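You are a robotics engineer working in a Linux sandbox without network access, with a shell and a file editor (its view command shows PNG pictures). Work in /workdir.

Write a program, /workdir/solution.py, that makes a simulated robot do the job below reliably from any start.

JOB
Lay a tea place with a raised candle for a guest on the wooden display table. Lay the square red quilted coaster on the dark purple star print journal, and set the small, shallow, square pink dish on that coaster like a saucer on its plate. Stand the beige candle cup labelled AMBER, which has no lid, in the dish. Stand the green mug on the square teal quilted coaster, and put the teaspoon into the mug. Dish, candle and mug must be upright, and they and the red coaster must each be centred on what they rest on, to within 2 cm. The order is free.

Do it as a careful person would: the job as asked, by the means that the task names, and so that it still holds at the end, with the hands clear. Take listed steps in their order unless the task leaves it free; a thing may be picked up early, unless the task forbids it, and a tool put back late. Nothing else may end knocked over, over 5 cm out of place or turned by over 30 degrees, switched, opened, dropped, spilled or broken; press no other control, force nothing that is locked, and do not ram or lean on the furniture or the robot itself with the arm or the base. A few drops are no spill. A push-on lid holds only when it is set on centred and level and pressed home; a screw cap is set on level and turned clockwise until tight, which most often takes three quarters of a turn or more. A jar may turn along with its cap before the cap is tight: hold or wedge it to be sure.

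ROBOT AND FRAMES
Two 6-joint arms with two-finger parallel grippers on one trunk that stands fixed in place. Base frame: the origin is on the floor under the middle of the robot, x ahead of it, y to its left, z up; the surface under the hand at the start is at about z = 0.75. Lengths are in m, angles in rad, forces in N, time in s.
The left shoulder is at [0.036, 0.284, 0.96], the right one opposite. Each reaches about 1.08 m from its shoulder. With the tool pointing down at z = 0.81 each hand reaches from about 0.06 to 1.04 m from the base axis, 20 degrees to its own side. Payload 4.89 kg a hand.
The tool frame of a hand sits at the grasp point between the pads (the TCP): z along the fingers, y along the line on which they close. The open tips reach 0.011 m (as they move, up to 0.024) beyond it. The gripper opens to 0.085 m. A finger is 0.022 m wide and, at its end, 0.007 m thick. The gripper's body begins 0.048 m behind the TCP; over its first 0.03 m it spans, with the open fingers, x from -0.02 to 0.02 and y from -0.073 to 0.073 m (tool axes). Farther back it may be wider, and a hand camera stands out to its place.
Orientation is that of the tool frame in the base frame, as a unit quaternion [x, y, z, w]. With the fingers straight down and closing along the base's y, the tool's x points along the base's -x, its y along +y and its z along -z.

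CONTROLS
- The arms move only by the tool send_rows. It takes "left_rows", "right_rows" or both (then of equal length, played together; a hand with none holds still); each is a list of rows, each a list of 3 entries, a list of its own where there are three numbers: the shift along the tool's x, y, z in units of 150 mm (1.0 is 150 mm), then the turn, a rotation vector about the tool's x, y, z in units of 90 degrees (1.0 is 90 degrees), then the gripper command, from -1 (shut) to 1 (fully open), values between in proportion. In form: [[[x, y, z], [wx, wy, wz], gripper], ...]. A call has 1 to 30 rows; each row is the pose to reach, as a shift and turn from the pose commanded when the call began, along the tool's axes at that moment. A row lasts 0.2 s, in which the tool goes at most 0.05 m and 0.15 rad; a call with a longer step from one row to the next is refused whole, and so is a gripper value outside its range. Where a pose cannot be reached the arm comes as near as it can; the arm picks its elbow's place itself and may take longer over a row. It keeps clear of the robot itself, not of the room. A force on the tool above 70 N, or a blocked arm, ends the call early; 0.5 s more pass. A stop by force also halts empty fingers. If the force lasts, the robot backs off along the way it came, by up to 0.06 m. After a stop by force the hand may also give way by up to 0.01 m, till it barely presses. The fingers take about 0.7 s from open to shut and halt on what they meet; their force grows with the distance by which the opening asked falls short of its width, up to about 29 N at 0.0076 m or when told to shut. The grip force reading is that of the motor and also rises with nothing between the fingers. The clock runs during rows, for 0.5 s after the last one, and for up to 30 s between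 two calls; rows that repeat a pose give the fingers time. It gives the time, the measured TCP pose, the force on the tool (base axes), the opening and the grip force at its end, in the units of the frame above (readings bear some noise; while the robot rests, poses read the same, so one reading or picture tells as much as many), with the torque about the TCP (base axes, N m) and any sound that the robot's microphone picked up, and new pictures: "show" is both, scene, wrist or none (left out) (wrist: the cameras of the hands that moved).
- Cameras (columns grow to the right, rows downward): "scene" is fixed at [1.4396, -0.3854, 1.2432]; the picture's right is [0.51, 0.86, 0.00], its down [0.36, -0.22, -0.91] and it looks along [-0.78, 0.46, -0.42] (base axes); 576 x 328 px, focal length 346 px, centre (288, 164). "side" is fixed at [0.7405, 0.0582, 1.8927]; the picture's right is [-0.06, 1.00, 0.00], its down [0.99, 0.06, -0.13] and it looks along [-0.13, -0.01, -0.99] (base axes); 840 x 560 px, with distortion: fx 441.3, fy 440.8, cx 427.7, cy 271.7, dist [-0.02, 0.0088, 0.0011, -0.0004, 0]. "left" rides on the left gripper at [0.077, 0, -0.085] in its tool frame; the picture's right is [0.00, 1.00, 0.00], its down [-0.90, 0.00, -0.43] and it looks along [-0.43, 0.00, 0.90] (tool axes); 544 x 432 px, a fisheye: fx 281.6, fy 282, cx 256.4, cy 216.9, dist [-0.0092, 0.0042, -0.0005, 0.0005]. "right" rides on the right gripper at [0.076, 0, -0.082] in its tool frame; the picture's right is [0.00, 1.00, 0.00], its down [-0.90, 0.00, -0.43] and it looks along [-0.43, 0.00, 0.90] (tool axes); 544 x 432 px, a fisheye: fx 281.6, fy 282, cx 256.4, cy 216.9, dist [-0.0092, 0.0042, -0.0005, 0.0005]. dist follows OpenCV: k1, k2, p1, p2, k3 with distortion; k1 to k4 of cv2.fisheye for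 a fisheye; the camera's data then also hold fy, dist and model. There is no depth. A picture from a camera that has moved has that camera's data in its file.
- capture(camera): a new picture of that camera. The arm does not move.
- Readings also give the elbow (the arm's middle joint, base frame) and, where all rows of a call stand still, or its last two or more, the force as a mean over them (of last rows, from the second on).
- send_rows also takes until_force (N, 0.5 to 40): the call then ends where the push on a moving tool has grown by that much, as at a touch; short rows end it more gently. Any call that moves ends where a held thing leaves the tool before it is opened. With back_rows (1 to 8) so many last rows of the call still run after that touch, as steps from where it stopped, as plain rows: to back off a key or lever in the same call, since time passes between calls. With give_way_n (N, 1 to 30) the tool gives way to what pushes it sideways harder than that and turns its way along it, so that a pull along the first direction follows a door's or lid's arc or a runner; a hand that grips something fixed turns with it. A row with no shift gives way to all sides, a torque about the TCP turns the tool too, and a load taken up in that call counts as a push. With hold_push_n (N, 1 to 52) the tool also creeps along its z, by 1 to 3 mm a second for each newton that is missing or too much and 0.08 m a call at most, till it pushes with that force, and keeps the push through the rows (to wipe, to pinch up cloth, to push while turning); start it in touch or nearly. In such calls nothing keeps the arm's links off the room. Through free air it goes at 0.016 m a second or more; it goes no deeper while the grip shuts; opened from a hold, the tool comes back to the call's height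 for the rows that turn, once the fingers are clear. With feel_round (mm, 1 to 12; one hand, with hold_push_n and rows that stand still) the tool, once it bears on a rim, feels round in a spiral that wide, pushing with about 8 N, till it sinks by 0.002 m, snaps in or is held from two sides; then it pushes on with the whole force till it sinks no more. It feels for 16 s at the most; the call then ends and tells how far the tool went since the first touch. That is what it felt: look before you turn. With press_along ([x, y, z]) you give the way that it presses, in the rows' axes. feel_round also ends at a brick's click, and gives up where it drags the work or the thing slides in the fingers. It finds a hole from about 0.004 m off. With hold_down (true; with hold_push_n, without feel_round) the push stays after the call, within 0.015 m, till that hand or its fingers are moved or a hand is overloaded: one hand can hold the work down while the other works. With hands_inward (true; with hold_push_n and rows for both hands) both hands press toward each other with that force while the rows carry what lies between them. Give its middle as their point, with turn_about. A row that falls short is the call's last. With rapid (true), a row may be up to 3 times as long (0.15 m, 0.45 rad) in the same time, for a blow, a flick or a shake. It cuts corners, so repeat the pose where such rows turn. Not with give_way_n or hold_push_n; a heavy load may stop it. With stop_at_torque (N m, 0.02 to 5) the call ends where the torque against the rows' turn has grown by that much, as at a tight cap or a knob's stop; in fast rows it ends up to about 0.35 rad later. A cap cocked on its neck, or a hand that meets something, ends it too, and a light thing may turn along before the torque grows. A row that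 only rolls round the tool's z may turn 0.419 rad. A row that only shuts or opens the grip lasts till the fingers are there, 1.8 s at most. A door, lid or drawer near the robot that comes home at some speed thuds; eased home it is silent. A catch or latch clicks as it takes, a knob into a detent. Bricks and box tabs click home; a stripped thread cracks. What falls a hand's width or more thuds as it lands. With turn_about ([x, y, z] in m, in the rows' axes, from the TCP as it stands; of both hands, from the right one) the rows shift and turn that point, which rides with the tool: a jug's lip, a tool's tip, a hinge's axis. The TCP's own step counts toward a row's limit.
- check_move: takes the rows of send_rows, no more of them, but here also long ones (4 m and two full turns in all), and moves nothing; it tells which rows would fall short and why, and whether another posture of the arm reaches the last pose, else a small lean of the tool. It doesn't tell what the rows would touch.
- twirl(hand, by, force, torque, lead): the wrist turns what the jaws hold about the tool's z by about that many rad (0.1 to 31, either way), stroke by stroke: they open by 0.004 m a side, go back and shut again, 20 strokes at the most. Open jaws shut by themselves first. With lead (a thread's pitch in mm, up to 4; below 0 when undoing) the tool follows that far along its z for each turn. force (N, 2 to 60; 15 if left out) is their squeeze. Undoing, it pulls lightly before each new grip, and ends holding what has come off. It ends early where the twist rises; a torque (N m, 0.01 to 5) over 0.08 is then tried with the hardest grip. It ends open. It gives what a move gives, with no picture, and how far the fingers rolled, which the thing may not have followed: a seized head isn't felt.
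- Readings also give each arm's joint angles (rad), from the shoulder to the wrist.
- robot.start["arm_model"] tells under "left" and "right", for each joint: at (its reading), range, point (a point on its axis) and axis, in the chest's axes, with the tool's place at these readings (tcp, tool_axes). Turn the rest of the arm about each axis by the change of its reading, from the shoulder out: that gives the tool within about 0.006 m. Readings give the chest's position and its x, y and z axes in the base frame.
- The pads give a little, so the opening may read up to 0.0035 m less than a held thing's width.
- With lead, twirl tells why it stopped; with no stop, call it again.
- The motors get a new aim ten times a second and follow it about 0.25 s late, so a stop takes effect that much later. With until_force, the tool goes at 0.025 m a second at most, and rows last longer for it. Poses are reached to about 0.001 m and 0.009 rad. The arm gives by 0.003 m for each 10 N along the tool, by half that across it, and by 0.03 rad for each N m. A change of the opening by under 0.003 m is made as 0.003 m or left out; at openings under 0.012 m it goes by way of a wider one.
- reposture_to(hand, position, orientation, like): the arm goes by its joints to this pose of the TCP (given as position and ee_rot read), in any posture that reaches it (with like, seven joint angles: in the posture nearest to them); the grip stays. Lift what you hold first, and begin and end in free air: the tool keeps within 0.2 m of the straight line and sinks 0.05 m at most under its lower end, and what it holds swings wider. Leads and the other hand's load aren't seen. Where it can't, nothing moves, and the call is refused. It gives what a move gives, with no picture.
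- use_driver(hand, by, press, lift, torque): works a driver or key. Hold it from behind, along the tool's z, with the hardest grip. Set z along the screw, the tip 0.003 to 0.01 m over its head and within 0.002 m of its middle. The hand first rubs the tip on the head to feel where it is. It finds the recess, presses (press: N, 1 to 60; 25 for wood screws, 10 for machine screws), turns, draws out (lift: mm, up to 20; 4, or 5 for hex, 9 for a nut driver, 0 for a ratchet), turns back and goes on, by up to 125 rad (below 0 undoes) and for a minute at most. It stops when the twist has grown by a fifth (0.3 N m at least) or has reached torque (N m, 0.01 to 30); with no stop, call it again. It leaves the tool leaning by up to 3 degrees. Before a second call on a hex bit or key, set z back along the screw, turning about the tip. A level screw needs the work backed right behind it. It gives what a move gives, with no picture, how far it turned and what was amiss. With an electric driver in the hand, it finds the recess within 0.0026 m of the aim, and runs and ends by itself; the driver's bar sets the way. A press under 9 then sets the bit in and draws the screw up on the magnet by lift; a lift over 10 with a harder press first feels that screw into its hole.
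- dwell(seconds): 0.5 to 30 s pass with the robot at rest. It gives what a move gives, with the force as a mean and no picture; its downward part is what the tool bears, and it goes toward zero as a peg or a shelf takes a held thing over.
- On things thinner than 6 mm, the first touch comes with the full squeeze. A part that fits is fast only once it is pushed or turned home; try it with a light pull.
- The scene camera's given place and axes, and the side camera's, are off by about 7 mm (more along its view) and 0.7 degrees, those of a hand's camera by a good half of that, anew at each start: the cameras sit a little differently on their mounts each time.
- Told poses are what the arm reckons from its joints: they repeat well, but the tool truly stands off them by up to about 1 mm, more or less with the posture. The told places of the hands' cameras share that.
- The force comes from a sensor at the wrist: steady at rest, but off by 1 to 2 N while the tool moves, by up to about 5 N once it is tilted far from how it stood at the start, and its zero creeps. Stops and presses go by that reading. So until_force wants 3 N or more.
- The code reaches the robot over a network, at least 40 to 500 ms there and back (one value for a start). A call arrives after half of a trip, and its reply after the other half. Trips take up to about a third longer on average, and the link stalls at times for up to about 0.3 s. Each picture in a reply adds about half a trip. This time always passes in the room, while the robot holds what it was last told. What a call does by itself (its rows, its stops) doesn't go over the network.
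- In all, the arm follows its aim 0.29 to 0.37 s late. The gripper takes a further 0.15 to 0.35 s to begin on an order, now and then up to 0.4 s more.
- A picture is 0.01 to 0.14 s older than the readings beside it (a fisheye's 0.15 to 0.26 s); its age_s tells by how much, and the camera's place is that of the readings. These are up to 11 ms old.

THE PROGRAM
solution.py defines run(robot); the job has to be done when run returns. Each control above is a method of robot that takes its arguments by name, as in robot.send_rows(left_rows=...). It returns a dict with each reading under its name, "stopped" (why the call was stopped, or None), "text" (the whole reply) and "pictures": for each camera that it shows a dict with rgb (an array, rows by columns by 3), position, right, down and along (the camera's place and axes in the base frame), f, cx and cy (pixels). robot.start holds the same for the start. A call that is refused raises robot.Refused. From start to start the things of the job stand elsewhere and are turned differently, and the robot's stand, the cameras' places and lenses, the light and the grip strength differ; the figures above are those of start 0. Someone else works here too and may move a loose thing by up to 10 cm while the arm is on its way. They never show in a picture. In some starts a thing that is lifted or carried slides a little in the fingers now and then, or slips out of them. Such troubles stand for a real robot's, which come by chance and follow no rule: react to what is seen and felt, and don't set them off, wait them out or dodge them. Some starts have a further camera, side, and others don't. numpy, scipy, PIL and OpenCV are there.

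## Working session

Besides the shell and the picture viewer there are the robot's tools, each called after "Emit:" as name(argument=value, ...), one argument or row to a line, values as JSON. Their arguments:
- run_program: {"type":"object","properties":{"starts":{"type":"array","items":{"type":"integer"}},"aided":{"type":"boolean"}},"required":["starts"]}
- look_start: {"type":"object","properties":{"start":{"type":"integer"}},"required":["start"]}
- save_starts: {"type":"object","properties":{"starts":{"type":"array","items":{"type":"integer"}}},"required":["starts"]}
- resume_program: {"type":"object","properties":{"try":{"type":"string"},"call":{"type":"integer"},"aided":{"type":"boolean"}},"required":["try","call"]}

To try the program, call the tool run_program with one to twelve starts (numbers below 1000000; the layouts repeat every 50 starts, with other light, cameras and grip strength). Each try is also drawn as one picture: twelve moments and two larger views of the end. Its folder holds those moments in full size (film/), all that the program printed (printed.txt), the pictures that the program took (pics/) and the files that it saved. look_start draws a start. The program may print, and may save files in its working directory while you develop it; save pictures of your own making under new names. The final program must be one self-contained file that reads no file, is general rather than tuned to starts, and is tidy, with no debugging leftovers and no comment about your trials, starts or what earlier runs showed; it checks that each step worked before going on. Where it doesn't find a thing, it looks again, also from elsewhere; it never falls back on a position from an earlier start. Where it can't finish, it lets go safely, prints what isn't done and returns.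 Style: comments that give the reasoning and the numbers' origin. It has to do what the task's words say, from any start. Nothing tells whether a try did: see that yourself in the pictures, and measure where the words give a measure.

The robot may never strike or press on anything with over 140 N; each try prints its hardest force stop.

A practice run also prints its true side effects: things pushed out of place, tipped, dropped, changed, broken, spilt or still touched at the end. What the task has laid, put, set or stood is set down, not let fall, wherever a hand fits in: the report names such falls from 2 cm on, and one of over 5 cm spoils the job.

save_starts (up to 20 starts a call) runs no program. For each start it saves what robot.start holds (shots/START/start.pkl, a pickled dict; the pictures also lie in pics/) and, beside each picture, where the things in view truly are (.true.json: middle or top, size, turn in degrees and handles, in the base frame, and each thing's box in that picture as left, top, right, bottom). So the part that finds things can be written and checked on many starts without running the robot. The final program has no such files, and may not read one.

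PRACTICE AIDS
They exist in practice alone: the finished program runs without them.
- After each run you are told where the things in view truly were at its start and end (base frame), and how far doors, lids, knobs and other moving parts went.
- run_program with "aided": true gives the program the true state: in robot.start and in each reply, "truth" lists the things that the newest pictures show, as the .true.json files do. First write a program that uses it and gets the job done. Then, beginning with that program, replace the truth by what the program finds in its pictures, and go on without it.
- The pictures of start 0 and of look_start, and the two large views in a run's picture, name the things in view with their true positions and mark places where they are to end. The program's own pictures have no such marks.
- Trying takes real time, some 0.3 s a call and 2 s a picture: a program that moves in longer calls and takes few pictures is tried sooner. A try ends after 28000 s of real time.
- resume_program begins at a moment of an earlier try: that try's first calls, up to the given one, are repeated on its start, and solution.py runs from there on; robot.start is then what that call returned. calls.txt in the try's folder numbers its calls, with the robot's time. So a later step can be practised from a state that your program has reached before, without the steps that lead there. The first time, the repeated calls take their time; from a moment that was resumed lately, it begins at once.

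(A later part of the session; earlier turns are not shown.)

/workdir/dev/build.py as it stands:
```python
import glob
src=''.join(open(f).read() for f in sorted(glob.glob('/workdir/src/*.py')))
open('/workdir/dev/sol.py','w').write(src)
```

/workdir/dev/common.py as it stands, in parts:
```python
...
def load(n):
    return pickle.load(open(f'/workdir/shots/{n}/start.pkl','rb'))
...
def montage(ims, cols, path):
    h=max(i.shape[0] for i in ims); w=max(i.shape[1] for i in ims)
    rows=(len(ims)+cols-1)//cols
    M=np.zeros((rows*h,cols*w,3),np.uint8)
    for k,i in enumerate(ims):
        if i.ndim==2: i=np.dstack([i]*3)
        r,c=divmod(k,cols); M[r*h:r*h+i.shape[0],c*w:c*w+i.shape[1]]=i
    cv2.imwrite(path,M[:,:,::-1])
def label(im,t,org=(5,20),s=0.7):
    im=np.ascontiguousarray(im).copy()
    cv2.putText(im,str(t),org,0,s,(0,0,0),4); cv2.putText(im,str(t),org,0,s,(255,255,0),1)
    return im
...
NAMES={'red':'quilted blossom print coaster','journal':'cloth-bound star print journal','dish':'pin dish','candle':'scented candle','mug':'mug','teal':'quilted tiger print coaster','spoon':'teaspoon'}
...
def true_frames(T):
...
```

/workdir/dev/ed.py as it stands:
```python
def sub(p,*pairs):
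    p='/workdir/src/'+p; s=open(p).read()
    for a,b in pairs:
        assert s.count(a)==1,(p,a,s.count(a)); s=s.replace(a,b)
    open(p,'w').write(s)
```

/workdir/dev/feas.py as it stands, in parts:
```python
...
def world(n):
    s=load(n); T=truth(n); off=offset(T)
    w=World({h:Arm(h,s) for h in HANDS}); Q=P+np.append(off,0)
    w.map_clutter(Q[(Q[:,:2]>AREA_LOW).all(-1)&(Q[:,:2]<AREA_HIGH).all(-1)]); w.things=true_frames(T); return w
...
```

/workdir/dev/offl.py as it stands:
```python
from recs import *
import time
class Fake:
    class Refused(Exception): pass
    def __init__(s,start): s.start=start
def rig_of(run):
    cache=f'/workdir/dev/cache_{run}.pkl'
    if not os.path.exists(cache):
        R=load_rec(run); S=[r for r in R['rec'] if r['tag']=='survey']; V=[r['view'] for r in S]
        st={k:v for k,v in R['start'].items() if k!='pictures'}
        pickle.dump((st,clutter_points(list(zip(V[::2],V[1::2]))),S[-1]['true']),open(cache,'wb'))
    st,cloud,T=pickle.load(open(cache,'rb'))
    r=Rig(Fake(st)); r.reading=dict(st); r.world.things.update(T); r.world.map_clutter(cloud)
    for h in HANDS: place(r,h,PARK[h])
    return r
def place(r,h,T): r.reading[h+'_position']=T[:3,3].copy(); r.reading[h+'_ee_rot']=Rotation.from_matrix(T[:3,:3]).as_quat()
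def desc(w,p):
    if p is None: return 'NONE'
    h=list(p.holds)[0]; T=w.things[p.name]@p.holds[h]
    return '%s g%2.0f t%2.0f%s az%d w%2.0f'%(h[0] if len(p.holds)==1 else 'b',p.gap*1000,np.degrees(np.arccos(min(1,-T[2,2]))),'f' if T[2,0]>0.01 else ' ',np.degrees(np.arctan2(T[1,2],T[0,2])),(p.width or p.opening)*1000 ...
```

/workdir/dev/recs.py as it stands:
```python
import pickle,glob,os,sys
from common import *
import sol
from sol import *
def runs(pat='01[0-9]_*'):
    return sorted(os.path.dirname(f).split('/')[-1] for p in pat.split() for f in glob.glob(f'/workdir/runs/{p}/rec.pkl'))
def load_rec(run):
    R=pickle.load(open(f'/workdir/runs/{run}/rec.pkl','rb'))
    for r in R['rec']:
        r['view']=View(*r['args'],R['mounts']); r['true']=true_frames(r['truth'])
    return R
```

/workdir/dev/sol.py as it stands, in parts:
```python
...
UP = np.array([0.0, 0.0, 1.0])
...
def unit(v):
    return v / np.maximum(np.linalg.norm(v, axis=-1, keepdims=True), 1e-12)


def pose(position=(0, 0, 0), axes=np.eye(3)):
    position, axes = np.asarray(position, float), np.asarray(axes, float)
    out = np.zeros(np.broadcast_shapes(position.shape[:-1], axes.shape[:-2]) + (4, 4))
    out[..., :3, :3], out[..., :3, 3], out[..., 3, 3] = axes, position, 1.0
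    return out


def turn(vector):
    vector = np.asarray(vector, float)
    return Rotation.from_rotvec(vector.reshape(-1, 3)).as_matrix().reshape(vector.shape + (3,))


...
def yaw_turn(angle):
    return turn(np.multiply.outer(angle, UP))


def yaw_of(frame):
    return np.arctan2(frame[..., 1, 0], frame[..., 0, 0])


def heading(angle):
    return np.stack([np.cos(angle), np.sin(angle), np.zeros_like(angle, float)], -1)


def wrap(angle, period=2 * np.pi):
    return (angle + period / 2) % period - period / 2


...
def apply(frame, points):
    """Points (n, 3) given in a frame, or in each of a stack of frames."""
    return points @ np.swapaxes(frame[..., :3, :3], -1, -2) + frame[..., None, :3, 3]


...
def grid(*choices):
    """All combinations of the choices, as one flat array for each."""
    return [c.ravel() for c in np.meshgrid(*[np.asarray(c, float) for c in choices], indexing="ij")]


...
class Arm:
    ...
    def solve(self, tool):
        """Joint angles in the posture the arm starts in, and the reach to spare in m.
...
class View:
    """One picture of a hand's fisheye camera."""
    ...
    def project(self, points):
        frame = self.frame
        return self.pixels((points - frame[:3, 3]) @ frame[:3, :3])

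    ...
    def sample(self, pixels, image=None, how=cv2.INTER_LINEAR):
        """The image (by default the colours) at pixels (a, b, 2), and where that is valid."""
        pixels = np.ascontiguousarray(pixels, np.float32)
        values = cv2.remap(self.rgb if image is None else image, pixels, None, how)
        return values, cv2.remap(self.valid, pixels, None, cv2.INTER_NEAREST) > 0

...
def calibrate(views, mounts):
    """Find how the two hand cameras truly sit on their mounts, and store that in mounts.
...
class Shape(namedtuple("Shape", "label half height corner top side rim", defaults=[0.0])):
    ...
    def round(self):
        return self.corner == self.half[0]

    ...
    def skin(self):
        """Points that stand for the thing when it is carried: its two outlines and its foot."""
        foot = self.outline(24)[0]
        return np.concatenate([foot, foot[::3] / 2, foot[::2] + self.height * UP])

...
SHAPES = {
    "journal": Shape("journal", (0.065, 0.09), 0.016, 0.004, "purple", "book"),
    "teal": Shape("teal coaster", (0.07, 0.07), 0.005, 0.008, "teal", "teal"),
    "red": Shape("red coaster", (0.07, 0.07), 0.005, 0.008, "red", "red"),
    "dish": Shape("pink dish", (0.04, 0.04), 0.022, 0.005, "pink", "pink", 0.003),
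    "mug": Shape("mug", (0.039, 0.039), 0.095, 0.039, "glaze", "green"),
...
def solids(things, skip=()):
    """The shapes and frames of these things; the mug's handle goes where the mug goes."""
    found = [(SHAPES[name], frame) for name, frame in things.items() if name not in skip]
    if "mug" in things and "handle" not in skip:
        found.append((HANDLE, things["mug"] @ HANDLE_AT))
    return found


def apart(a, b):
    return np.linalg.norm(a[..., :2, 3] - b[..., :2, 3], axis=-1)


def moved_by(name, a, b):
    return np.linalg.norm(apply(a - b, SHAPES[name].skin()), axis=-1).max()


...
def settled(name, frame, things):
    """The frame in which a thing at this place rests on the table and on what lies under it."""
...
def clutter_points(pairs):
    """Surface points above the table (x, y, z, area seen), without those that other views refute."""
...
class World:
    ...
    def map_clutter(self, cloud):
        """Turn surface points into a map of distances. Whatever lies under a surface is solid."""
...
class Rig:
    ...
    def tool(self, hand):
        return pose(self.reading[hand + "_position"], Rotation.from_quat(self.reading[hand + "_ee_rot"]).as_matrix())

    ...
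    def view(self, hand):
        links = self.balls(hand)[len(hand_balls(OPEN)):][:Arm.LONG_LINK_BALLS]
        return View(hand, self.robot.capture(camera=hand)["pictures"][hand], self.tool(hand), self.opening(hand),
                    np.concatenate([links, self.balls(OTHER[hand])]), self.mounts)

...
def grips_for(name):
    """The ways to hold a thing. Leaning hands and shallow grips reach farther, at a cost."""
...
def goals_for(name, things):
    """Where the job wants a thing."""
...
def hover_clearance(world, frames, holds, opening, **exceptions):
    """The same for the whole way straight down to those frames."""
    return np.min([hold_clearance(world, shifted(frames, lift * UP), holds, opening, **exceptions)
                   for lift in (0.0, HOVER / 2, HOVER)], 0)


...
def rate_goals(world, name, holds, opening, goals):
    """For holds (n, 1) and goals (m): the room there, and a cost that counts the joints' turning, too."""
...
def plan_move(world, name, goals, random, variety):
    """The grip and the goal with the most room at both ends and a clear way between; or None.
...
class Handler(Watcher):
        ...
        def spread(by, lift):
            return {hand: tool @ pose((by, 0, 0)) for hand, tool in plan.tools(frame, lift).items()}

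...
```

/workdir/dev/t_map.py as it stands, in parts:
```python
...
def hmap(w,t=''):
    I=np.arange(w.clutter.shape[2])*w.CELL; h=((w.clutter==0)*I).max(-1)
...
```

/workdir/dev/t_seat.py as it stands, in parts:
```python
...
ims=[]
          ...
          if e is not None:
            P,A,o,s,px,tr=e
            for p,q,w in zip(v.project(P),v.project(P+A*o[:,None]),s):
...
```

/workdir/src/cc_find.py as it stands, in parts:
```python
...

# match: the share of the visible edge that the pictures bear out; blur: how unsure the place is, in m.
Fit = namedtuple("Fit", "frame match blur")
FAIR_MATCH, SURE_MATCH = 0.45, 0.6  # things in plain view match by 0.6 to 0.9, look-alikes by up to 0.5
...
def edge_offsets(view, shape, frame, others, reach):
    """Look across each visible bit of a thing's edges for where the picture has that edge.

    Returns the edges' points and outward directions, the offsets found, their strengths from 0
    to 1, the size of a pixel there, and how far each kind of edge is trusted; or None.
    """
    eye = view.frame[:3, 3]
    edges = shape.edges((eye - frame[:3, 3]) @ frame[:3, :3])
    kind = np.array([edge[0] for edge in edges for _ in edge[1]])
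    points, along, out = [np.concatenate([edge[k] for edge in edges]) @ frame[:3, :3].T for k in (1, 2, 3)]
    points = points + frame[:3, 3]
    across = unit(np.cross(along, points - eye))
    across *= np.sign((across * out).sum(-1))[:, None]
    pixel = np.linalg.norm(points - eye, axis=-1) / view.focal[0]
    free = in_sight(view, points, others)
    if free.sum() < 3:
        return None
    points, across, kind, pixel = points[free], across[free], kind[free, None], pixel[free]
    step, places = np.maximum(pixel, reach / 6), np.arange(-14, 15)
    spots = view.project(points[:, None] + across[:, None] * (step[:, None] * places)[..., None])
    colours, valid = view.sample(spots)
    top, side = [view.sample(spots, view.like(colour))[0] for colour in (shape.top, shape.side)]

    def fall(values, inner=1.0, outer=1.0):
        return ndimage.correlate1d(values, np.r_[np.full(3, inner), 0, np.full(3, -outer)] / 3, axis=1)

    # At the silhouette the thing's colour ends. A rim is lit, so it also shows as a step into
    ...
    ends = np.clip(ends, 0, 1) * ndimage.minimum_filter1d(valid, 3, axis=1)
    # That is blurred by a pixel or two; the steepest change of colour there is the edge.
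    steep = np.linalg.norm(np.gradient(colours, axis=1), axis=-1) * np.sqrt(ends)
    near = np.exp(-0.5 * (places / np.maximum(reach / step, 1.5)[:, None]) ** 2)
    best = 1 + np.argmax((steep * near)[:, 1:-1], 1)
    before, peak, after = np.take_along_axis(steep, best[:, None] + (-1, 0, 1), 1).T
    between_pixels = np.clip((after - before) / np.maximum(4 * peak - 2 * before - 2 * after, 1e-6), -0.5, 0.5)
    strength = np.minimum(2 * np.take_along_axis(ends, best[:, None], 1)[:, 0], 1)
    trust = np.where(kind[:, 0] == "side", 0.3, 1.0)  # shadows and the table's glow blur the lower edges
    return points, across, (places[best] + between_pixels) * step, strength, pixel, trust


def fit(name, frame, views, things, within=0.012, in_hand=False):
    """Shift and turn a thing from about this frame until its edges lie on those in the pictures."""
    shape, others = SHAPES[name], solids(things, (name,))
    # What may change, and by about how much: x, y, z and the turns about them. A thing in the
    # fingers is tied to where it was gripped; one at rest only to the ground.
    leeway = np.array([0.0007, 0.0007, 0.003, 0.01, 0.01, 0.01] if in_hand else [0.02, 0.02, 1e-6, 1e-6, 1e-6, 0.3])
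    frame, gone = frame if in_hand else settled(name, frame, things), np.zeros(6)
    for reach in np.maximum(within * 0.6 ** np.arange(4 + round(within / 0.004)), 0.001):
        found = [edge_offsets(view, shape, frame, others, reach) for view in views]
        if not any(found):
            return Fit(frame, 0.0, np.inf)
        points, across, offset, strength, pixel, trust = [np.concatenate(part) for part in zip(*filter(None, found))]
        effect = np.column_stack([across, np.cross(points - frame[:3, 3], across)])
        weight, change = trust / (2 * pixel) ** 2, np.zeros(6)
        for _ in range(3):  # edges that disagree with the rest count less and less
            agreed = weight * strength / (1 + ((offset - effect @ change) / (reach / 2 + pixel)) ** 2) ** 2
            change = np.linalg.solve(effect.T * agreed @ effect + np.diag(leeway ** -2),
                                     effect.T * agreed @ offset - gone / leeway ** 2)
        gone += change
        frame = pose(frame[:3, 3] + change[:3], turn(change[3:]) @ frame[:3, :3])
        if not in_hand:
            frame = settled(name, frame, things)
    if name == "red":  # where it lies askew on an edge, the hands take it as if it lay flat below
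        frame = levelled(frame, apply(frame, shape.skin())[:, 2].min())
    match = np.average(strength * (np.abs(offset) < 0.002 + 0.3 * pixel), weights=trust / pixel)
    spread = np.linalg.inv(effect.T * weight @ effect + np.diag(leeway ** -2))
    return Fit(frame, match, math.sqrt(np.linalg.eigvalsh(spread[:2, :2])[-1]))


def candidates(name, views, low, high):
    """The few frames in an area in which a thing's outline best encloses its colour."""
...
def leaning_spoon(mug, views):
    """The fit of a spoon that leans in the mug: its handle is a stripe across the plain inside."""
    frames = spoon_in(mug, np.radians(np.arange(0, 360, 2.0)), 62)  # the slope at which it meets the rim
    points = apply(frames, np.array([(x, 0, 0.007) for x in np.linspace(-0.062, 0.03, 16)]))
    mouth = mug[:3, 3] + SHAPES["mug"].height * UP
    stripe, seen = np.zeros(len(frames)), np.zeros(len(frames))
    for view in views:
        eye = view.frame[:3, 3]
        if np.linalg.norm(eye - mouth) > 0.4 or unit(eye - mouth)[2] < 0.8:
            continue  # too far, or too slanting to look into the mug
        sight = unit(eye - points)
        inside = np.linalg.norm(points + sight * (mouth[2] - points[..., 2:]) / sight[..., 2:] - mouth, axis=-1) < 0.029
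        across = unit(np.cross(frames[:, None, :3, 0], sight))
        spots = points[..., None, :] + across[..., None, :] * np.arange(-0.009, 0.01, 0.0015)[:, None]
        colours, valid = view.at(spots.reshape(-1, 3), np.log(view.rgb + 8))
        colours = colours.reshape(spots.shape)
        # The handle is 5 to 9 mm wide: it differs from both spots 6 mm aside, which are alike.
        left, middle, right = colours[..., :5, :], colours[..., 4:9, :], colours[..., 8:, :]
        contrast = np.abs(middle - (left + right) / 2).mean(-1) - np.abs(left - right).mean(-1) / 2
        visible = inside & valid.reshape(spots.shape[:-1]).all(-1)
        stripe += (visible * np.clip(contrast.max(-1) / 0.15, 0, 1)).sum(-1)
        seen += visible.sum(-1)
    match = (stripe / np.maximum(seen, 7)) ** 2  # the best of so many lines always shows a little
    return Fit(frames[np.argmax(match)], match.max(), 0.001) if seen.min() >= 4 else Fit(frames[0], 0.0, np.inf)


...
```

View /workdir/view/a.png

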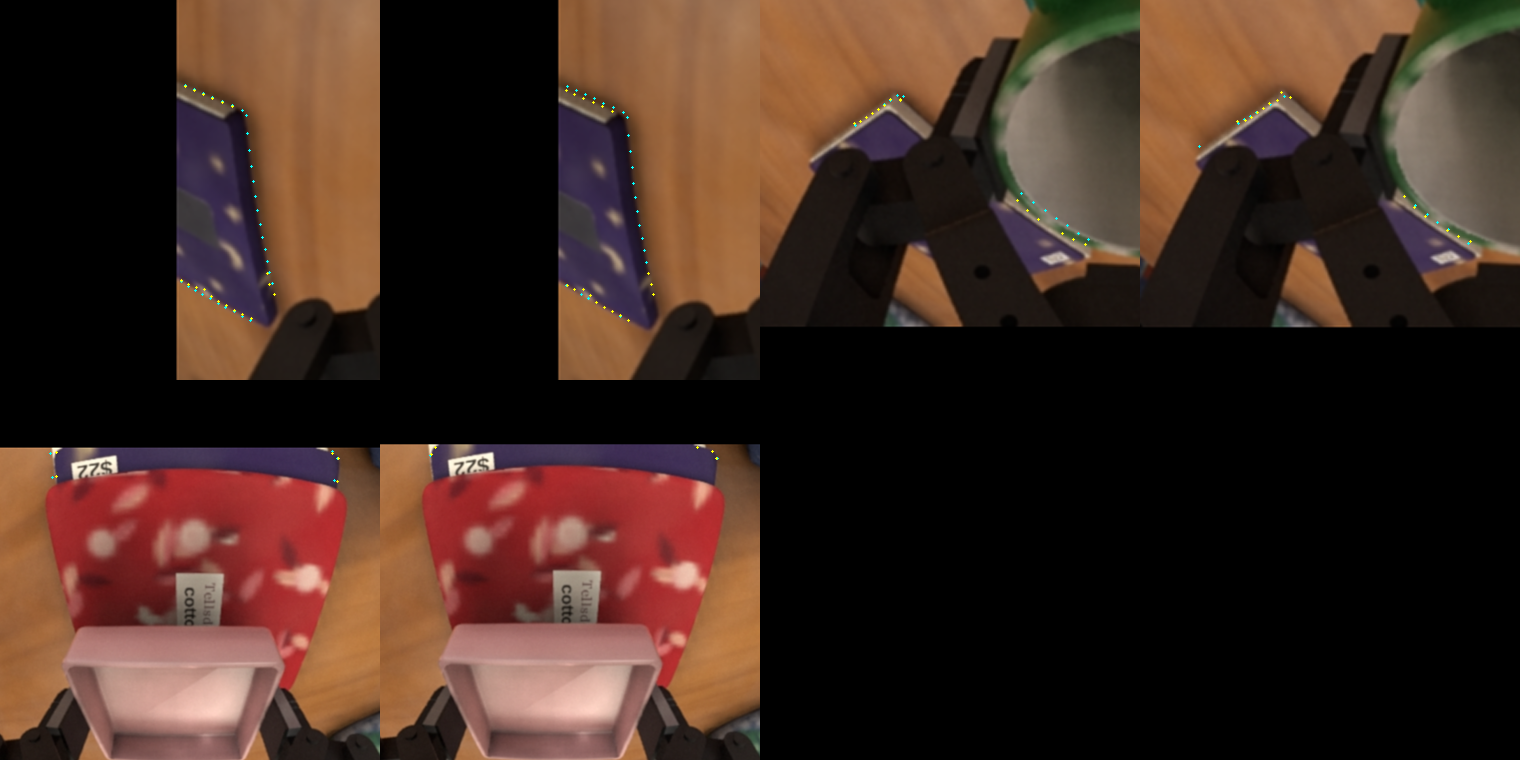

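```bash
cd /workdir/dev; python3 - <<'E'
from ed import sub
sub('cc_find.py',
('''# match: the share of the visible edge that the pictures bear out; blur: how unsure the place is, in m.
Fit = namedtuple("Fit", "frame match blur")''','''# match: the share of the visible edge that the pictures bear out; shown: how much of the edge is
# visible, 1 for each picture that has all of it; blur: how unsure they leave the place, in m.
Fit = namedtuple("Fit", "frame match shown blur")'''),
('''to 1, the size of a pixel there, and how far each kind of edge is trusted; or None.''','''to 1, the size of a pixel there, how far each is trusted and its share of the whole; or None.'''),
('''    points, across, kind, pixel = points[free], across[free], kind[free, None], pixel[free]
''','''    trust = np.where(kind == "side", 0.3, 1.0)  # shadows and the table's glow blur the lower edges
    share, trust = trust[free] / trust.sum(), trust[free]
    points, across, kind, pixel = points[free], across[free], kind[free, None], pixel[free]
'''),
('''    trust = np.where(kind[:, 0] == "side", 0.3, 1.0)  # shadows and the table's glow blur the lower edges
    return points, across, (places[best] + between_pixels) * step, strength, pixel, trust
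''','''    return points, across, (places[best] + between_pixels) * step, strength, pixel, trust, share
'''),
('''def fit(name, frame, views, things, within=0.012, in_hand=False):
    """Shift and turn a thing from about this frame until its edges lie on those in the pictures."""
    shape, others = SHAPES[name], solids(things, (name,))
    # What may change, and by about how much: x, y, z and the turns about them. A thing in the
    # fingers is tied to where it was gripped; one at rest only to the ground.
    leeway = np.array([0.0007, 0.0007, 0.003, 0.01, 0.01, 0.01] if in_hand else [0.02, 0.02, 1e-6, 1e-6, 1e-6, 0.3])
    frame, gone = frame if in_hand else settled(name, frame, things), np.zeros(6)
''','''def fit(name, frame, views, things, within=0.012):
    """Shift and turn a thing, by about so much at most, until its edges lie on those in the pictures."""
    shape, others = SHAPES[name], solids(things, (name,))
    # What the pictures leave open stays as it was, so x, y and the turn are tied to the first frame.
    tie = np.diag((within ** 2 / 0.007 * np.array([1, 1, 15])) ** -2)
    frame, gone = settled(name, frame, things), np.zeros(3)
'''),
('''            return Fit(frame, 0.0, np.inf)
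        points, across, offset, strength, pixel, trust = [np.concatenate(part) for part in zip(*filter(None, found))]
        effect = np.column_stack([across, np.cross(points - frame[:3, 3], across)])
        weight, change = trust / (2 * pixel) ** 2, np.zeros(6)
''','''            return Fit(frame, 0.0, 0.0, np.inf)
        points, across, offset, strength, pixel, trust, share = map(np.concatenate, zip(*filter(None, found)))
        effect = np.column_stack([across[:, :2], np.cross(points - frame[:3, 3], across)[:, 2]])
        weight, change = trust / (2 * pixel) ** 2, np.zeros(3)
'''),
('''            change = np.linalg.solve(effect.T * agreed @ effect + np.diag(leeway ** -2),
                                     effect.T * agreed @ offset - gone / leeway ** 2)
        gone += change
        frame = pose(frame[:3, 3] + change[:3], turn(change[3:]) @ frame[:3, :3])
        if not in_hand:
            frame = settled(name, frame, things)
''','''            change = np.linalg.solve(effect.T * agreed @ effect + tie, effect.T * agreed @ offset - tie @ gone)
        gone += change
        frame = settled(name, pose(frame[:3, 3] + (*change[:2], 0), yaw_turn(change[2]) @ frame[:3, :3]), things)
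'''),
('''    spread = np.linalg.inv(effect.T * weight @ effect + np.diag(leeway ** -2))
    return Fit(frame, match, math.sqrt(np.linalg.eigvalsh(spread[:2, :2])[-1]))
''','''    spread = np.linalg.inv(effect.T * weight @ effect + np.diag(np.array([0.02, 0.02, 0.3]) ** -2))
    return Fit(frame, match, share.sum(), math.sqrt(np.linalg.eigvalsh(spread[:2, :2])[-1]))


def slid_by(name, frame, view):
    """How far a vessel has slid down in the fingers from this frame.

    So near the camera it lies in the hand's shade and before any background, so what counts is
    the contrast across its edges, whatever the colours. It may also be a little off sideways.
    """
    down, ahead, aside = grid(np.arange(-2, 31), np.arange(-2, 3), (-1, 0, 1))
    across = view.tool[:3, 1]
    shifts = 0.001 * (np.outer(ahead, np.cross(across, UP)) + np.outer(aside, across) - np.outer(down, UP))
    edges = SHAPES[name].edges((view.frame[:3, 3] - frame[:3, 3]) @ frame[:3, :3])
    points, along = [np.concatenate([edge[k] for edge in edges]) for k in (1, 2)]
    step = view.project(apply(frame, points + 0.001 * along)) - view.project(apply(frame, points))
    normal, spots = unit(step)[:, ::-1] * (1, -1), view.project(apply(frame, points) + shifts[:, None])
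    shades = cv2.GaussianBlur(np.log(view.rgb + 8), (0, 0), 1.0)
    (outer, valid), (inner, _) = [view.sample(spots + side * normal, shades) for side in (1, -1)]
    contrast = ((outer - inner) ** 2).sum(-1)
    match = (valid * contrast / (contrast + 0.01)).sum(-1) / np.maximum(valid.sum(-1), 1)
    return 0.001 * down[np.argmax(match - 0.03 * (down > 2) - 0.002 * ahead ** 2)]  # in doubt it has not slid
'''),
('''    return Fit(frames[np.argmax(match)], match.max(), 0.001) if seen.min() >= 4 else Fit(frames[0], 0.0, np.inf)''',
'''    if seen.min() < 4:
        return Fit(frames[0], 0.0, 0.0, np.inf)
    return Fit(frames[np.argmax(match)], match.max(), 1.0, 0.001)'''),
)
E
python3 build.py; sed -i 's/P,A,o,s,px,tr=e/P,A,o,s,px,tr,_=e/' t_draw.py t_seat.py
cat > t_watch2.py <<'E'
from recs import *
import time
rng=np.random.default_rng(1); out=[]; t0=time.time()
def both(name,frame,V,U):
    stay=fit(name,frame,V,U,0.003)
    if stay.match>0.75 or stay.blur>0.006: return stay,[]
    reach=0.1+max(SHAPES[name].half)
    return stay,[fit(name,frame,V,U)]+[fit(name,f,V,U) for f in candidates(name,V,frame[:2,3]-reach,frame[:2,3]+reach)]
for run in runs(sys.argv[1]):
    R=pickle.load(open(f'/workdir/runs/{run}/rec.pkl','rb')); n=0
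    for i,r in enumerate(R['rec']):
        if r['tag']=='survey' or r['tag'].startswith('inspect') and i%3: continue
        n+=1
        if n>70: break
        T=true_frames(r['truth']); v=View(*r['args'],R['mounts']); held=r['tag'][5:] if r['tag'].startswith('held') else None
        if len(T)<7: continue
        if held: T[held]=r['things'][held]
        for name in T:
            if name==held or r['truth'][NAMES[name]].get('tilt',0)>5 or T[name][2,3]<0.74 or NAMES[name] not in r['seen']: continue
            if np.linalg.norm(v.frame[:3,3]-T[name][:3,3])>0.8: continue
            for moved in (0,1):
                if moved and (T[name][2,3]>0.752 or i%2): continue
                old=pose(T[name][:3,3]+(rng.uniform(0.02,0.1) if moved else 0.0012)*heading(rng.uniform(0,6.3)),T[name][:3,:3]); U=dict(T); U[name]=old
                stay,oth=both(name,old,[v],U)
                out.append(dict(run=run,i=i,tag=r['tag'],name=name,moved=moved,old=old,true=T[name],stay=tuple(stay),oth=[tuple(o) for o in oth],dist=np.linalg.norm(v.frame[:3,3]-T[name][:3,3])))
pickle.dump(out,open(sys.argv[2],'wb')); print(len(out),time.time()-t0)
E
export OMP_NUM_THREADS=1; (python3 t_watch2.py "014_start0 014_start12 014_start21" w1.pkl & python3 t_watch2.py "014_start27 014_start3 014_start36" w2.pkl; wait)
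```

```text
1808 64.93465638160706
1730 83.8625705242157
```

```bash
cd /workdir/dev; cat > t_watch3.py <<'E'
from recs import *
from collections import Counter
D=[d for f in('w1.pkl','w2.pkl') for d in pickle.load(open(f,'rb'))]
for d in D:
    d['stay']=Fit(*d['stay']); d['oth']=[Fit(*o) for o in d['oth']]
def rule(d,m,lead,shown,blur,k):
    c=[o for o in d['oth'] if o.shown>shown and o.blur<blur]
    if not c: return None
    b=max(c,key=lambda o:o.match)
    if b.match<max(m,d['stay'].match+lead): return None
    return b if moved_by(d['name'],b.frame@pose(axes=yaw_turn(wrap(yaw_of(b.frame)-yaw_of(d['old']),SHAPES[d['name']].period)-(yaw_of(b.frame)-yaw_of(d['old'])))),d['old'])>0.005+k*b.blur else None
if __name__=='__main__':
  a=np.array([(apart(d['stay'].frame,d['true']),d['stay'].match,d['stay'].shown,d['stay'].blur) for d in D if not d['moved']])
  print('stay err pct',np.percentile(a[:,0]*1000,[50,90,99,100]).round(1))
  for args in eval(sys.argv[1]):
    C=Counter(); ex=[]
    for d in D:
        b=rule(d,*args)
        if not d['moved']:
            C['n']+=1
            if b: C['false']+=1; ex.append('%s %d %s %s %.0fmm m%.2f/%.2f s%.2f b%.1f'%(d['run'][4:],d['i'],d['tag'],d['name'],apart(b.frame,d['true'])*1000,b.match,d['stay'].match,b.shown,b.blur*1000))
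        else:
            near=d['dist']<0.35
            kk='miss' if not b else 'found' if apart(b.frame,d['true'])<0.006 else 'wrong'
            C[('near ' if near else 'far ')+kk]+=1
    print(args,sorted(C.items())); 
    if len(ex)<12: print('\n'.join(ex))
E
python3 t_watch3.py "[(0.6,0.2,0,0.003,3),(0.6,0.2,0.3,0.003,3),(0.6,0.25,0.4,0.003,3),(0.6,0.3,0.5,0.003,3),(0.65,0.3,0.4,0.003,3)]"
```

```text
stay err pct [1.2 1.3 1.8 2.8]
(0.6, 0.2, 0, 0.003, 3) [('false', 7), ('far found', 63), ('far miss', 530), ('far wrong', 16), ('n', 2500), ('near found', 200), ('near miss', 224), ('near wrong', 5)]
start21 56 look None journal 9mm m0.84/0.61 s0.34 b1.5
start21 95 look None journal 10mm m0.83/0.57 s0.31 b1.6
start21 101 look None journal 9mm m0.84/0.60 s0.34 b1.5
start21 133 look None journal 8mm m0.89/0.60 s0.45 b1.3
start21 137 look None journal 8mm m0.91/0.62 s0.46 b1.3
start27 74 look spoon teal 7mm m0.75/0.36 s0.23 b1.8
start27 75 held spoon teal 5mm m0.72/0.49 s0.18 b2.2
(0.6, 0.2, 0.3, 0.003, 3) [('false', 5), ('far found', 61), ('far miss', 541), ('far wrong', 7), ('n', 2500), ('near found', 182), ('near miss', 245), ('near wrong', 2)]
start21 56 look None journal 9mm m0.84/0.61 s0.34 b1.5
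start21 95 look None journal 10mm m0.83/0.57 s0.31 b1.6
start21 101 look None journal 9mm m0.84/0.60 s0.34 b1.5
start21 133 look None journal 8mm m0.89/0.60 s0.45 b1.3
start21 137 look None journal 8mm m0.91/0.62 s0.46 b1.3
(0.6, 0.25, 0.4, 0.003, 3) [('false', 2), ('far found', 57), ('far miss', 549), ('far wrong', 3), ('n', 2500), ('near found', 164), ('near miss', 264), ('near wrong', 1)]
start21 133 look None journal 8mm m0.89/0.60 s0.45 b1.3
start21 137 look None journal 8mm m0.91/0.62 s0.46 b1.3
(0.6, 0.3, 0.5, 0.003, 3) [('far found', 48), ('far miss', 559), ('far wrong', 2), ('n', 2500), ('near found', 140), ('near miss', 288), ('near wrong', 1)]

(0.65, 0.3, 0.4, 0.003, 3) [('far found', 45), ('far miss', 561), ('far wrong', 3), ('n', 2500), ('near found', 153), ('near miss', 275), ('near wrong', 1)]
```

```bash
cd /workdir/dev; python3 - <<'E'
from t_watch3 import *
for sh,bl,m in[(0.5,0.0015,0.2),(0.5,0.0015,0.3),(0.4,0.002,0.25),(0.3,0.003,0.25),(0.3,0.003,0.4)]:
    C=Counter(); ex=[]
    for d in D:
        s=d['stay']; ref=s.shown>sh and s.blur<bl and s.match<m
        if d['moved']:
            if not rule(d,0.6,0.3,0.4,0.003,3): C['near' if d['dist']<0.35 else 'far',bool(ref)]+=1
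        elif ref: C['false']+=1; ex.append('%s %d %s %s m%.2f s%.2f b%.1f'%(d['run'][4:],d['i'],d['tag'],d['name'],s.match,s.shown,s.blur*1000))
    print(sh,bl,m,dict(C)); print('\n'.join(ex[:6]))
print('target at hover')
for d in D:
    if d['tag']=='look '+d['name'] and d['dist']<0.25 and not d['moved']: print('%s:m%.2f,s%.2f,e%.1f'%(d['name'],d['stay'].match,d['stay'].shown,1000*apart(d['stay'].frame,d['true'])),end=' ')
E
```

```text
0.5 0.0015 0.2 {('far', False): 536, ('near', True): 30, ('far', True): 14, ('near', False): 234, 'false': 2}
start0 38 held mug red m0.09 s0.74 b1.4
start0 39 held mug red m0.09 s0.80 b1.3
0.5 0.0015 0.3 {('far', False): 535, ('near', True): 30, ('far', True): 15, ('near', False): 234, 'false': 3}
start0 38 held mug red m0.09 s0.74 b1.4
start0 39 held mug red m0.09 s0.80 b1.3
start0 126 inspect journal journal m0.22 s0.67 b1.1
0.4 0.002 0.25 {('far', False): 525, ('near', True): 49, ('far', True): 25, ('near', False): 215, 'false': 12}
start0 37 held mug red m0.01 s0.48 b1.9
start0 38 held mug red m0.09 s0.74 b1.4
start0 39 held mug red m0.09 s0.80 b1.3
start0 40 held mug red m0.13 s0.47 b1.3
start0 126 inspect journal journal m0.22 s0.67 b1.1
start12 65 held mug teal m0.20 s0.45 b0.9
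0.3 0.003 0.25 {('far', False): 511, ('near', True): 73, ('far', True): 39, ('near', False): 191, 'false': 15}
start0 37 held mug red m0.01 s0.48 b1.9
start0 38 held mug red m0.09 s0.74 b1.4
start0 39 held mug red m0.09 s0.80 b1.3
start0 40 held mug red m0.13 s0.47 b1.3
start0 70 held spoon candle m0.23 s0.58 b2.2
start0 71 held spoon candle m0.24 s0.46 b2.6
0.3 0.003 0.4 {('far', False): 510, ('near', True): 76, ('far', True): 40, ('near', False): 188, 'false': 33}
start0 37 held mug red m0.01 s0.48 b1.9
start0 38 held mug red m0.09 s0.74 b1.4
start0 39 held mug red m0.09 s0.80 b1.3
start0 40 held mug red m0.13 s0.47 b1.3
start0 41 held mug red m0.38 s0.51 b1.2
start0 43 held mug red m0.37 s0.49 b1.3
target at hover
red:m0.86,s0.94,e1.6 red:m0.89,s0.70,e0.8 spoon:m0.94,s1.00,e1.1 spoon:m0.94,s1.00,e0.3 red:m0.87,s0.79,e0.8 red:m0.89,s0.86,e0.5 red:m0.81,s0.51,e0.9 red:m0.75,s0.47,e1.0 red:m0.82,s0.47,e0.2 spoon:m0.93,s1.00,e0.9 red:m0.88,s0.79,e0.5 red:m0.90,s0.84,e0.5 red:m0.89,s0.51,e0.9 red:m0.93,s0.47,e0.9 red:m0.91,s0.51,e1.2 red:m0.87,s0.51,e0.7 red:m0.92,s0.47,e0.4 red:m0.94,s0.47,e1.0 dish:m0.99,s1.00,e0.7 dish:m1.00,s1.00,e0.1 mug:m0.74,s1.00,e0.8 mug:m0.78,s1.00,e0.7 spoon:m0.93,s1.00,e0.3 mug:m0.75,s1.00,e1.0 mug:m0.80,s1.00,e1.1 spoon:m0.90,s1.00,e0.5 spoon:m0.87,s1.00,e0.2 spoon:m0.90,s1.00,e0.3 spoon:m0.90,s1.00,e0.8 spoon:m0.89,s1.00,e1.3 spoon:m0.92,s0.91,e1.5 spoon:m0.86,s1.00,e1.4 red:m0.91,s0.51,e0.5 red:m0.93,s0.49,e0.2 red:m0.92,s0.51,e0.9 red:m0.97,s0.47,e0.6 mug:m0.63,s0.97,e0.7 mug:m0.71,s0.97,e0.8 dish:m0.88,s1.00,e0.5 dish:m0.84,s1.00,e0.4 spoon:m0.91,s1.00,e1.3 candle:m0.84,s0.94,e0.9 candle:m0.84,s0.94,e1.9 candle:m0.86,s0.94,e1.9 candle:m0.86,s0.94,e1.4 candle:m0.79,s0.95,e1.4 candle:m0.80,s0.95,e1.1 red:m0.86,s0.83,e1.5 red:m0.87,s0.92,e1.8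 red:m0.84,s0.51,e0.7 red:m0.85,s0.51,e0.4 red:m0.85,s0.47,e0.5 red:m0.84,s0.47,e0.4 red:m0.87,s0.83,e1.9 red:m0.87,s0.94,e2.2 red:m0.84,s0.51,e0.9 red:m0.83,s0.51,e0.7 red:m0.85,s0.47,e0.5 red:m0.86,s0.47,e0.2 mug:m0.74,s1.00,e0.5 mug:m0.76,s1.00,e0.1 spoon:m0.93,s1.00,e0.6 dish:m0.87,s1.00,e0.7 red:m0.89,s0.81,e0.7 red:m0.88,s0.79,e0.9 red:m0.87,s0.51,e0.1 red:m0.94,s0.51,e1.5 mug:m0.73,s0.96,e1.6 mug:m0.73,s0.96,e1.8 spoon:m0.93,s1.00,e1.9 red:m0.89,s0.83,e1.2 red:m0.88,s0.79,e1.0 red:m0.87,s0.47,e1.6 red:m0.86,s0.51,e0.2 red:m0.88,s0.47,e0.9 red:m0.84,s0.49,e0.6 dish:m0.91,s1.00,e0.6 dish:m0.93,s1.00,e1.7 candle:m0.86,s1.00,e0.5 
```

```bash
cd /workdir/dev; cat t_map.py; cat > t_cloud.py <<'E'
from offl import *
ims=[]
for run in sys.argv[1:]:
    R=pickle.load(open(f'/workdir/runs/{run}/rec.pkl','rb')); S=R['rec'][:24]; assert all(r['tag']=='survey' for r in S)
    V=[View(*r['args'],R['mounts']) for r in S]; cloud=clutter_points(list(zip(V[::2],V[1::2])))
    st={k:v for k,v in R['start'].items() if k!='pictures'}; r=Rig(Fake(st)); T=true_frames(S[-1]['truth']); r.world.things.update(T); r.world.map_clutter(cloud)
    c=T['candle'][:3,3]; print(run,c.round(3)); k=1500
    def P(p,ax): return tuple(np.int32([250-(p[1]-c[1])*k,250-(p[0]-c[0])*k] if ax==0 else [250+(p[0]-c[0])*k,480-(p[2]-0.75)*k]))
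    for ax in(0,1):
        im=np.zeros((500,500,3),np.uint8)
        for cl,col in((cloud,(90,90,90)),(r.world.cloud,None)):
            for p in cl[(np.abs(cl[:,:2]-c[:2])<(0.16,0.16 if ax==0 else 0.09)).all(-1)]:
                cv2.circle(im,P(p,ax),0,col or tuple(int(x) for x in cv2.applyColorMap(np.uint8([[min(255,(p[2]-0.75)*1200)]]),cv2.COLORMAP_JET)[0,0][::-1]),-1)
        for p in apply(T['candle'],SHAPES['candle'].skin()): cv2.circle(im,P(p,ax),2,(255,255,255),-1)
        if ax==0:
            h=(r.world.clutter<1e-6).sum(-1)
            for i,j in np.argwhere(h>0):
                p=r.world.patch.place((i,j)); cv2.rectangle(im,P(p+0.0025,0),P(p-0.0025,0),(255,0,255),1) if max(abs(p-c[:2]))<0.16 else 0
        ims.append(label(im,run))
montage([ims[i] for i in list(range(0,len(ims),2))+list(range(1,len(ims),2))],len(ims)//2,'../view/a.png')
E
python3 t_cloud.py 014_start27 014_start12 014_start0
```

```text
from offl import *
def hmap(w,t=''):
    I=np.arange(w.clutter.shape[2])*w.CELL; h=((w.clutter==0)*I).max(-1)
    im=cv2.applyColorMap(np.uint8(np.clip(np.sqrt(h/0.3)*255,0,255)),cv2.COLORMAP_TURBO)[:,:,::-1].copy(); im[h==0]=(60,40,20)
    im=cv2.resize(im,None,fx=4,fy=4,interpolation=cv2.INTER_NEAREST).copy()
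    px=lambda P: np.int32(((P[...,:2]-w.patch.low)/w.CELL+0.5)*4)[...,::-1]
    for sh,f in solids(w.things): cv2.polylines(im,[np.ascontiguousarray(px(apply(f,sh.outline(24)[0])))],True,(255,255,255),1)
    return label(im[30:-40,130:-150],t,s=0.5)
if __name__=='__main__':
    montage([hmap(rig_of(run).world,run) for run in runs(sys.argv[1])],2,'../view/a.png')
014_start27 [1.073 0.113 0.75 ]
014_start12 [1.064 0.143 0.75 ]
014_start0 [1.055 0.152 0.75 ]
```

View /workdir/view/a.png

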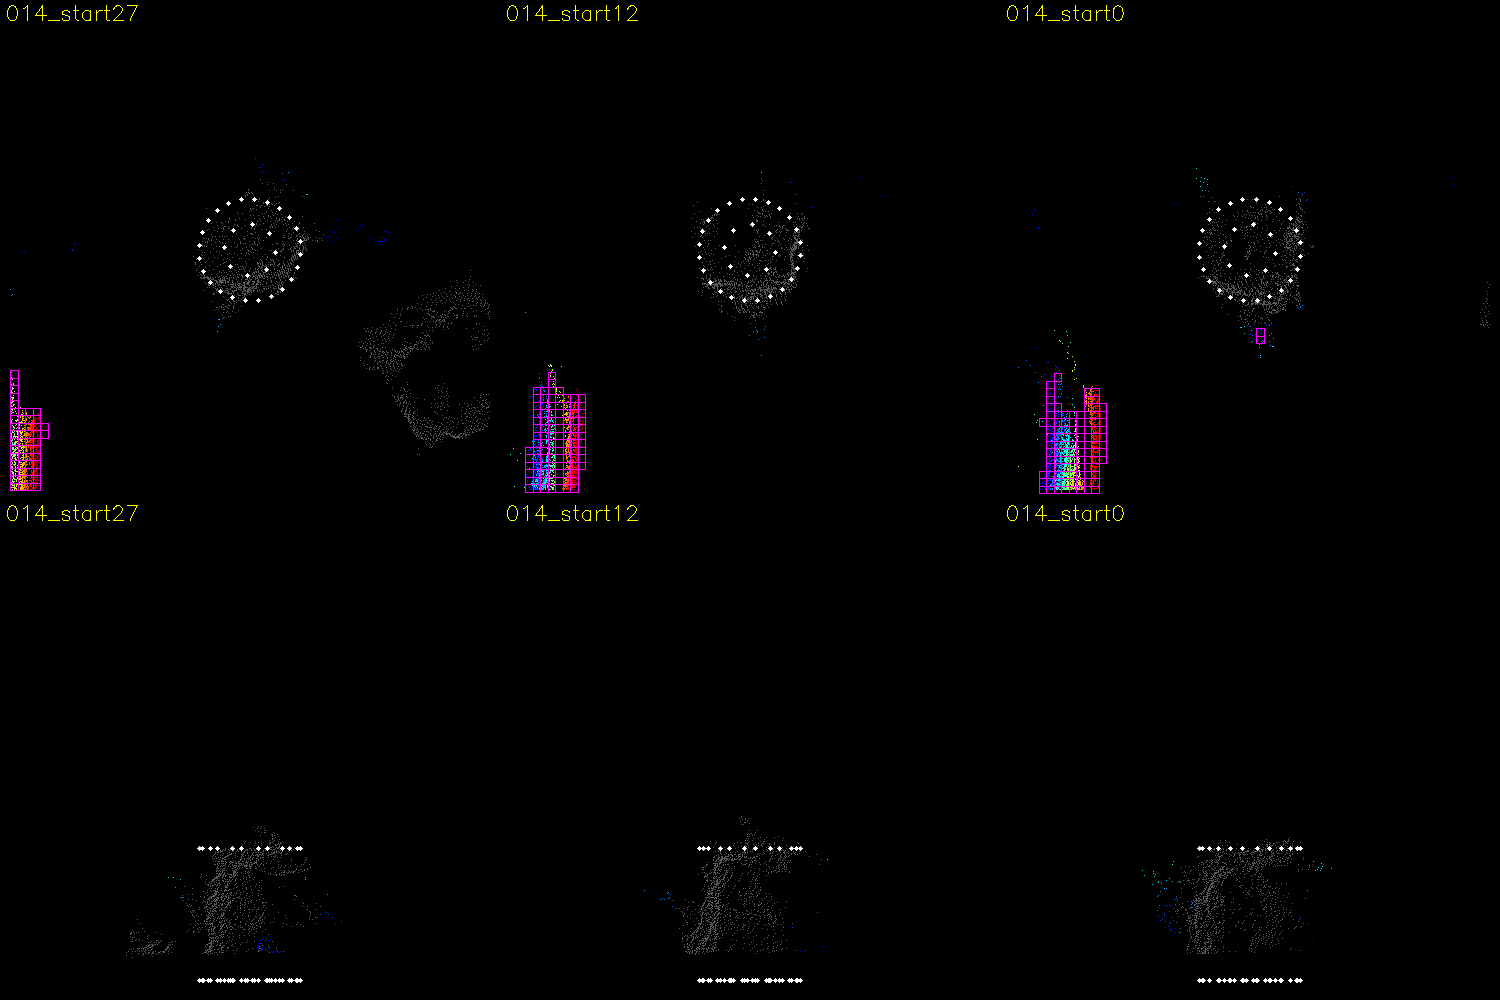

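```bash
cd /workdir/dev; cat > t_bind.py <<'E'
from offl import *
from t_map import hmap
def state(run,t):
    R=pickle.load(open(f'/workdir/runs/{run}/rec.pkl','rb'))
    cache=f'cloud_{run}.pkl'
    if not os.path.exists(cache):
        S=list(itertools.takewhile(lambda r:r['tag']=='survey',R['rec'])); V=[View(*r['args'],R['mounts']) for r in S]
        pickle.dump((clutter_points(list(zip(V[::2],V[1::2]))),true_frames(S[-1]['truth'])),open(cache,'wb'))
    cloud,T0=pickle.load(open(cache,'rb'))
    st={k:v for k,v in R['start'].items() if k!='pictures'}; r=Rig(Fake(st)); r.reading=dict(st)
    r.world.things.update(T0); r.world.map_clutter(cloud)
    x=min(R['rec'],key=lambda x:abs(x['time']-t)); r.world.things.update(x['things'])
    for h in HANDS: place(r,h,PARK[h])
    return r
if __name__=='__main__':
  ims=[]
  for spec in sys.argv[2:]:
    run,t=spec.split(':'); r=state(run,float(t)); w=r.world; name=sys.argv[1]
    t0=time.time(); p=plan_move(w,name,goals_for(name,w.things),r.random,0.001); print(run,desc(w,p),'%.1fs'%(time.time()-t0))
    for g in grips_for(name):
        pick=hover_clearance(w,w.things[name],g.holds,g.opening,touching=(name,)); k=np.argsort(-pick)[:24]
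        place_,cost=rate_goals(w,name,{h:x[k,None] for h,x in g.holds.items()},g.opening,goals_for(name,w.things))
        print('  ',list(g.holds),'pick',np.round(pick[k[:8]]*1000),'place',np.round(place_.max(1)[:8]*1000))
    ims.append(hmap(w,run))
  montage(ims,2,'../view/a.png')
E
python3 t_bind.py candle 014_start27:366 014_start12:342
```

```text
014_start27 l g 7 t61  az5 w68 0.7s
   ['left'] pick [ 7.  7.  2.  2.  1.  1.  0. -2.] place [63. 50. 61. 63. 63. 46. 48. 49.]
   ['right'] pick [-1000. -1000. -1000. -1000. -1000. -1000. -1000. -1000.] place [40. 40. 40. 40. 40. 61. 61. 61.]
014_start12 l g16 t61f az18 w68 0.8s
   ['left'] pick [16. 16. 11. 11. 10. 10.  9.  9.] place [63. 52. 60. 63. 58. 41. 54. 63.]
   ['right'] pick [-1000. -1000. -1000. -1000. -1000. -1000. -1000. -1000.] place [48. 48. 48. 48. 48. 61. 61. 61.]
```

View /workdir/view/a.png

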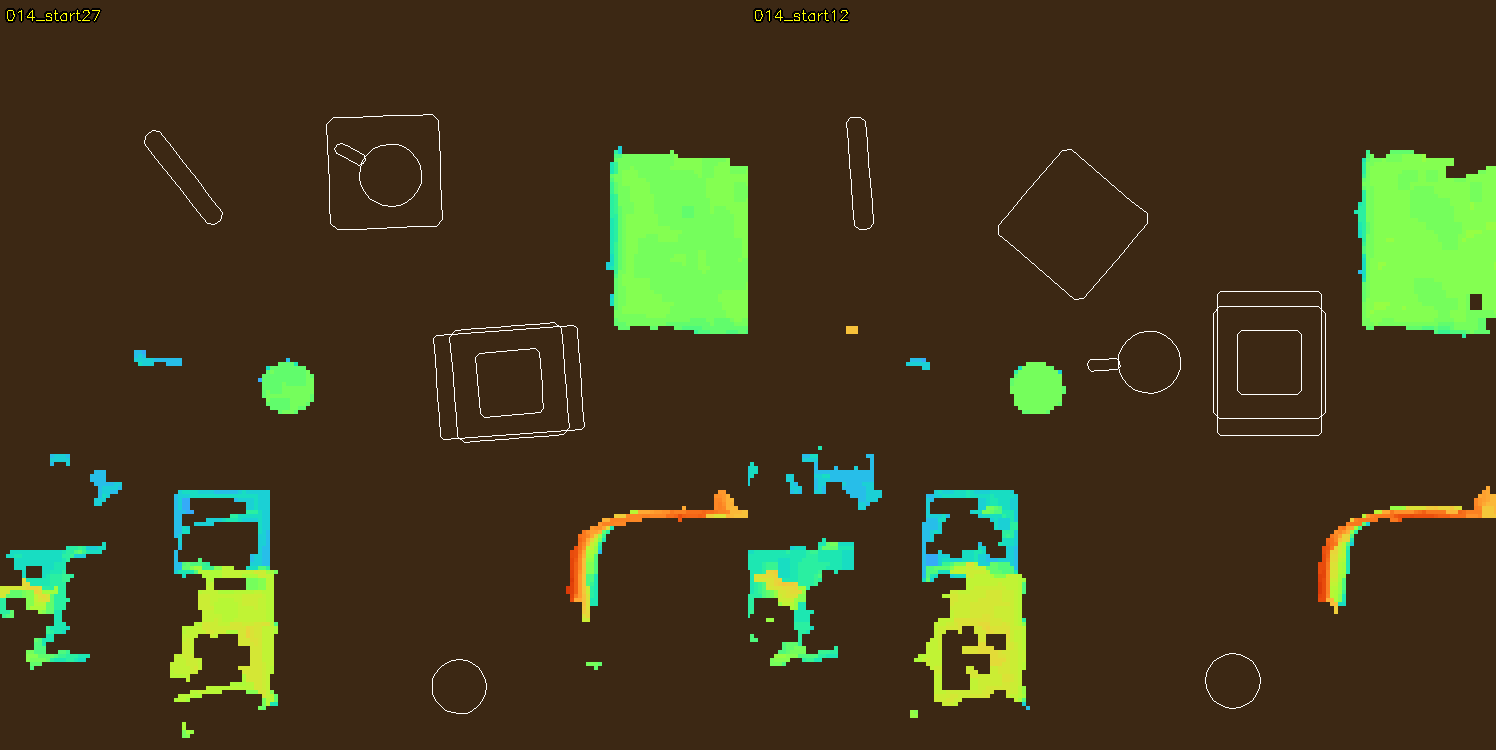

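```bash
cd /workdir/dev; cat > t_bind2.py <<'E'
from t_bind import *
ims=[]
for spec in sys.argv[1:]:
    run,t=spec.split(':'); r=state(run,float(t)); w=r.world; now=dict(w.things)
    R=pickle.load(open(f'/workdir/runs/{run}/rec.pkl','rb')); S=list(itertools.takewhile(lambda r:r['tag']=='survey',R['rec']))
    mounts={h:np.eye(4) for h in HANDS}; V=[View(*x['args'],mounts) for x in S]; print(len(V),calibrate(V,mounts),[np.round((mounts[h]-R['mounts'][h])[:3,3]*1000,1) for h in HANDS])
    first=[x for x in R['rec'] if x['tag'].startswith('look')][0]['things']
    w.things.update(first); w.map_clutter(clutter_points(list(zip(V[::2],V[1::2])))); w.things.update(now)
    p=plan_move(w,'candle',goals_for('candle',w.things),r.random,0.001); print(run,desc(w,p))
    ims.append(hmap(w,run)[330:])
montage(ims,2,'../view/a.png')
E
python3 t_bind2.py 014_start27:366 014_start12:342 014_start0:850
```

```text
24 11055 [array([ 0.5, -0.4,  0. ]), array([0.4, 1.1, 0.2])]
014_start27 l g 9 t61  az5 w68
24 11970 [array([ 0.4, -0.4,  0.2]), array([0.6, 1. , 0.7])]
014_start12 l g16 t61f az18 w68
24 10766 [array([ 0.7, -0.3, -0.4]), array([ 0.2,  0.3, -0.3])]
014_start0 l g17 t55  az23 w68
```

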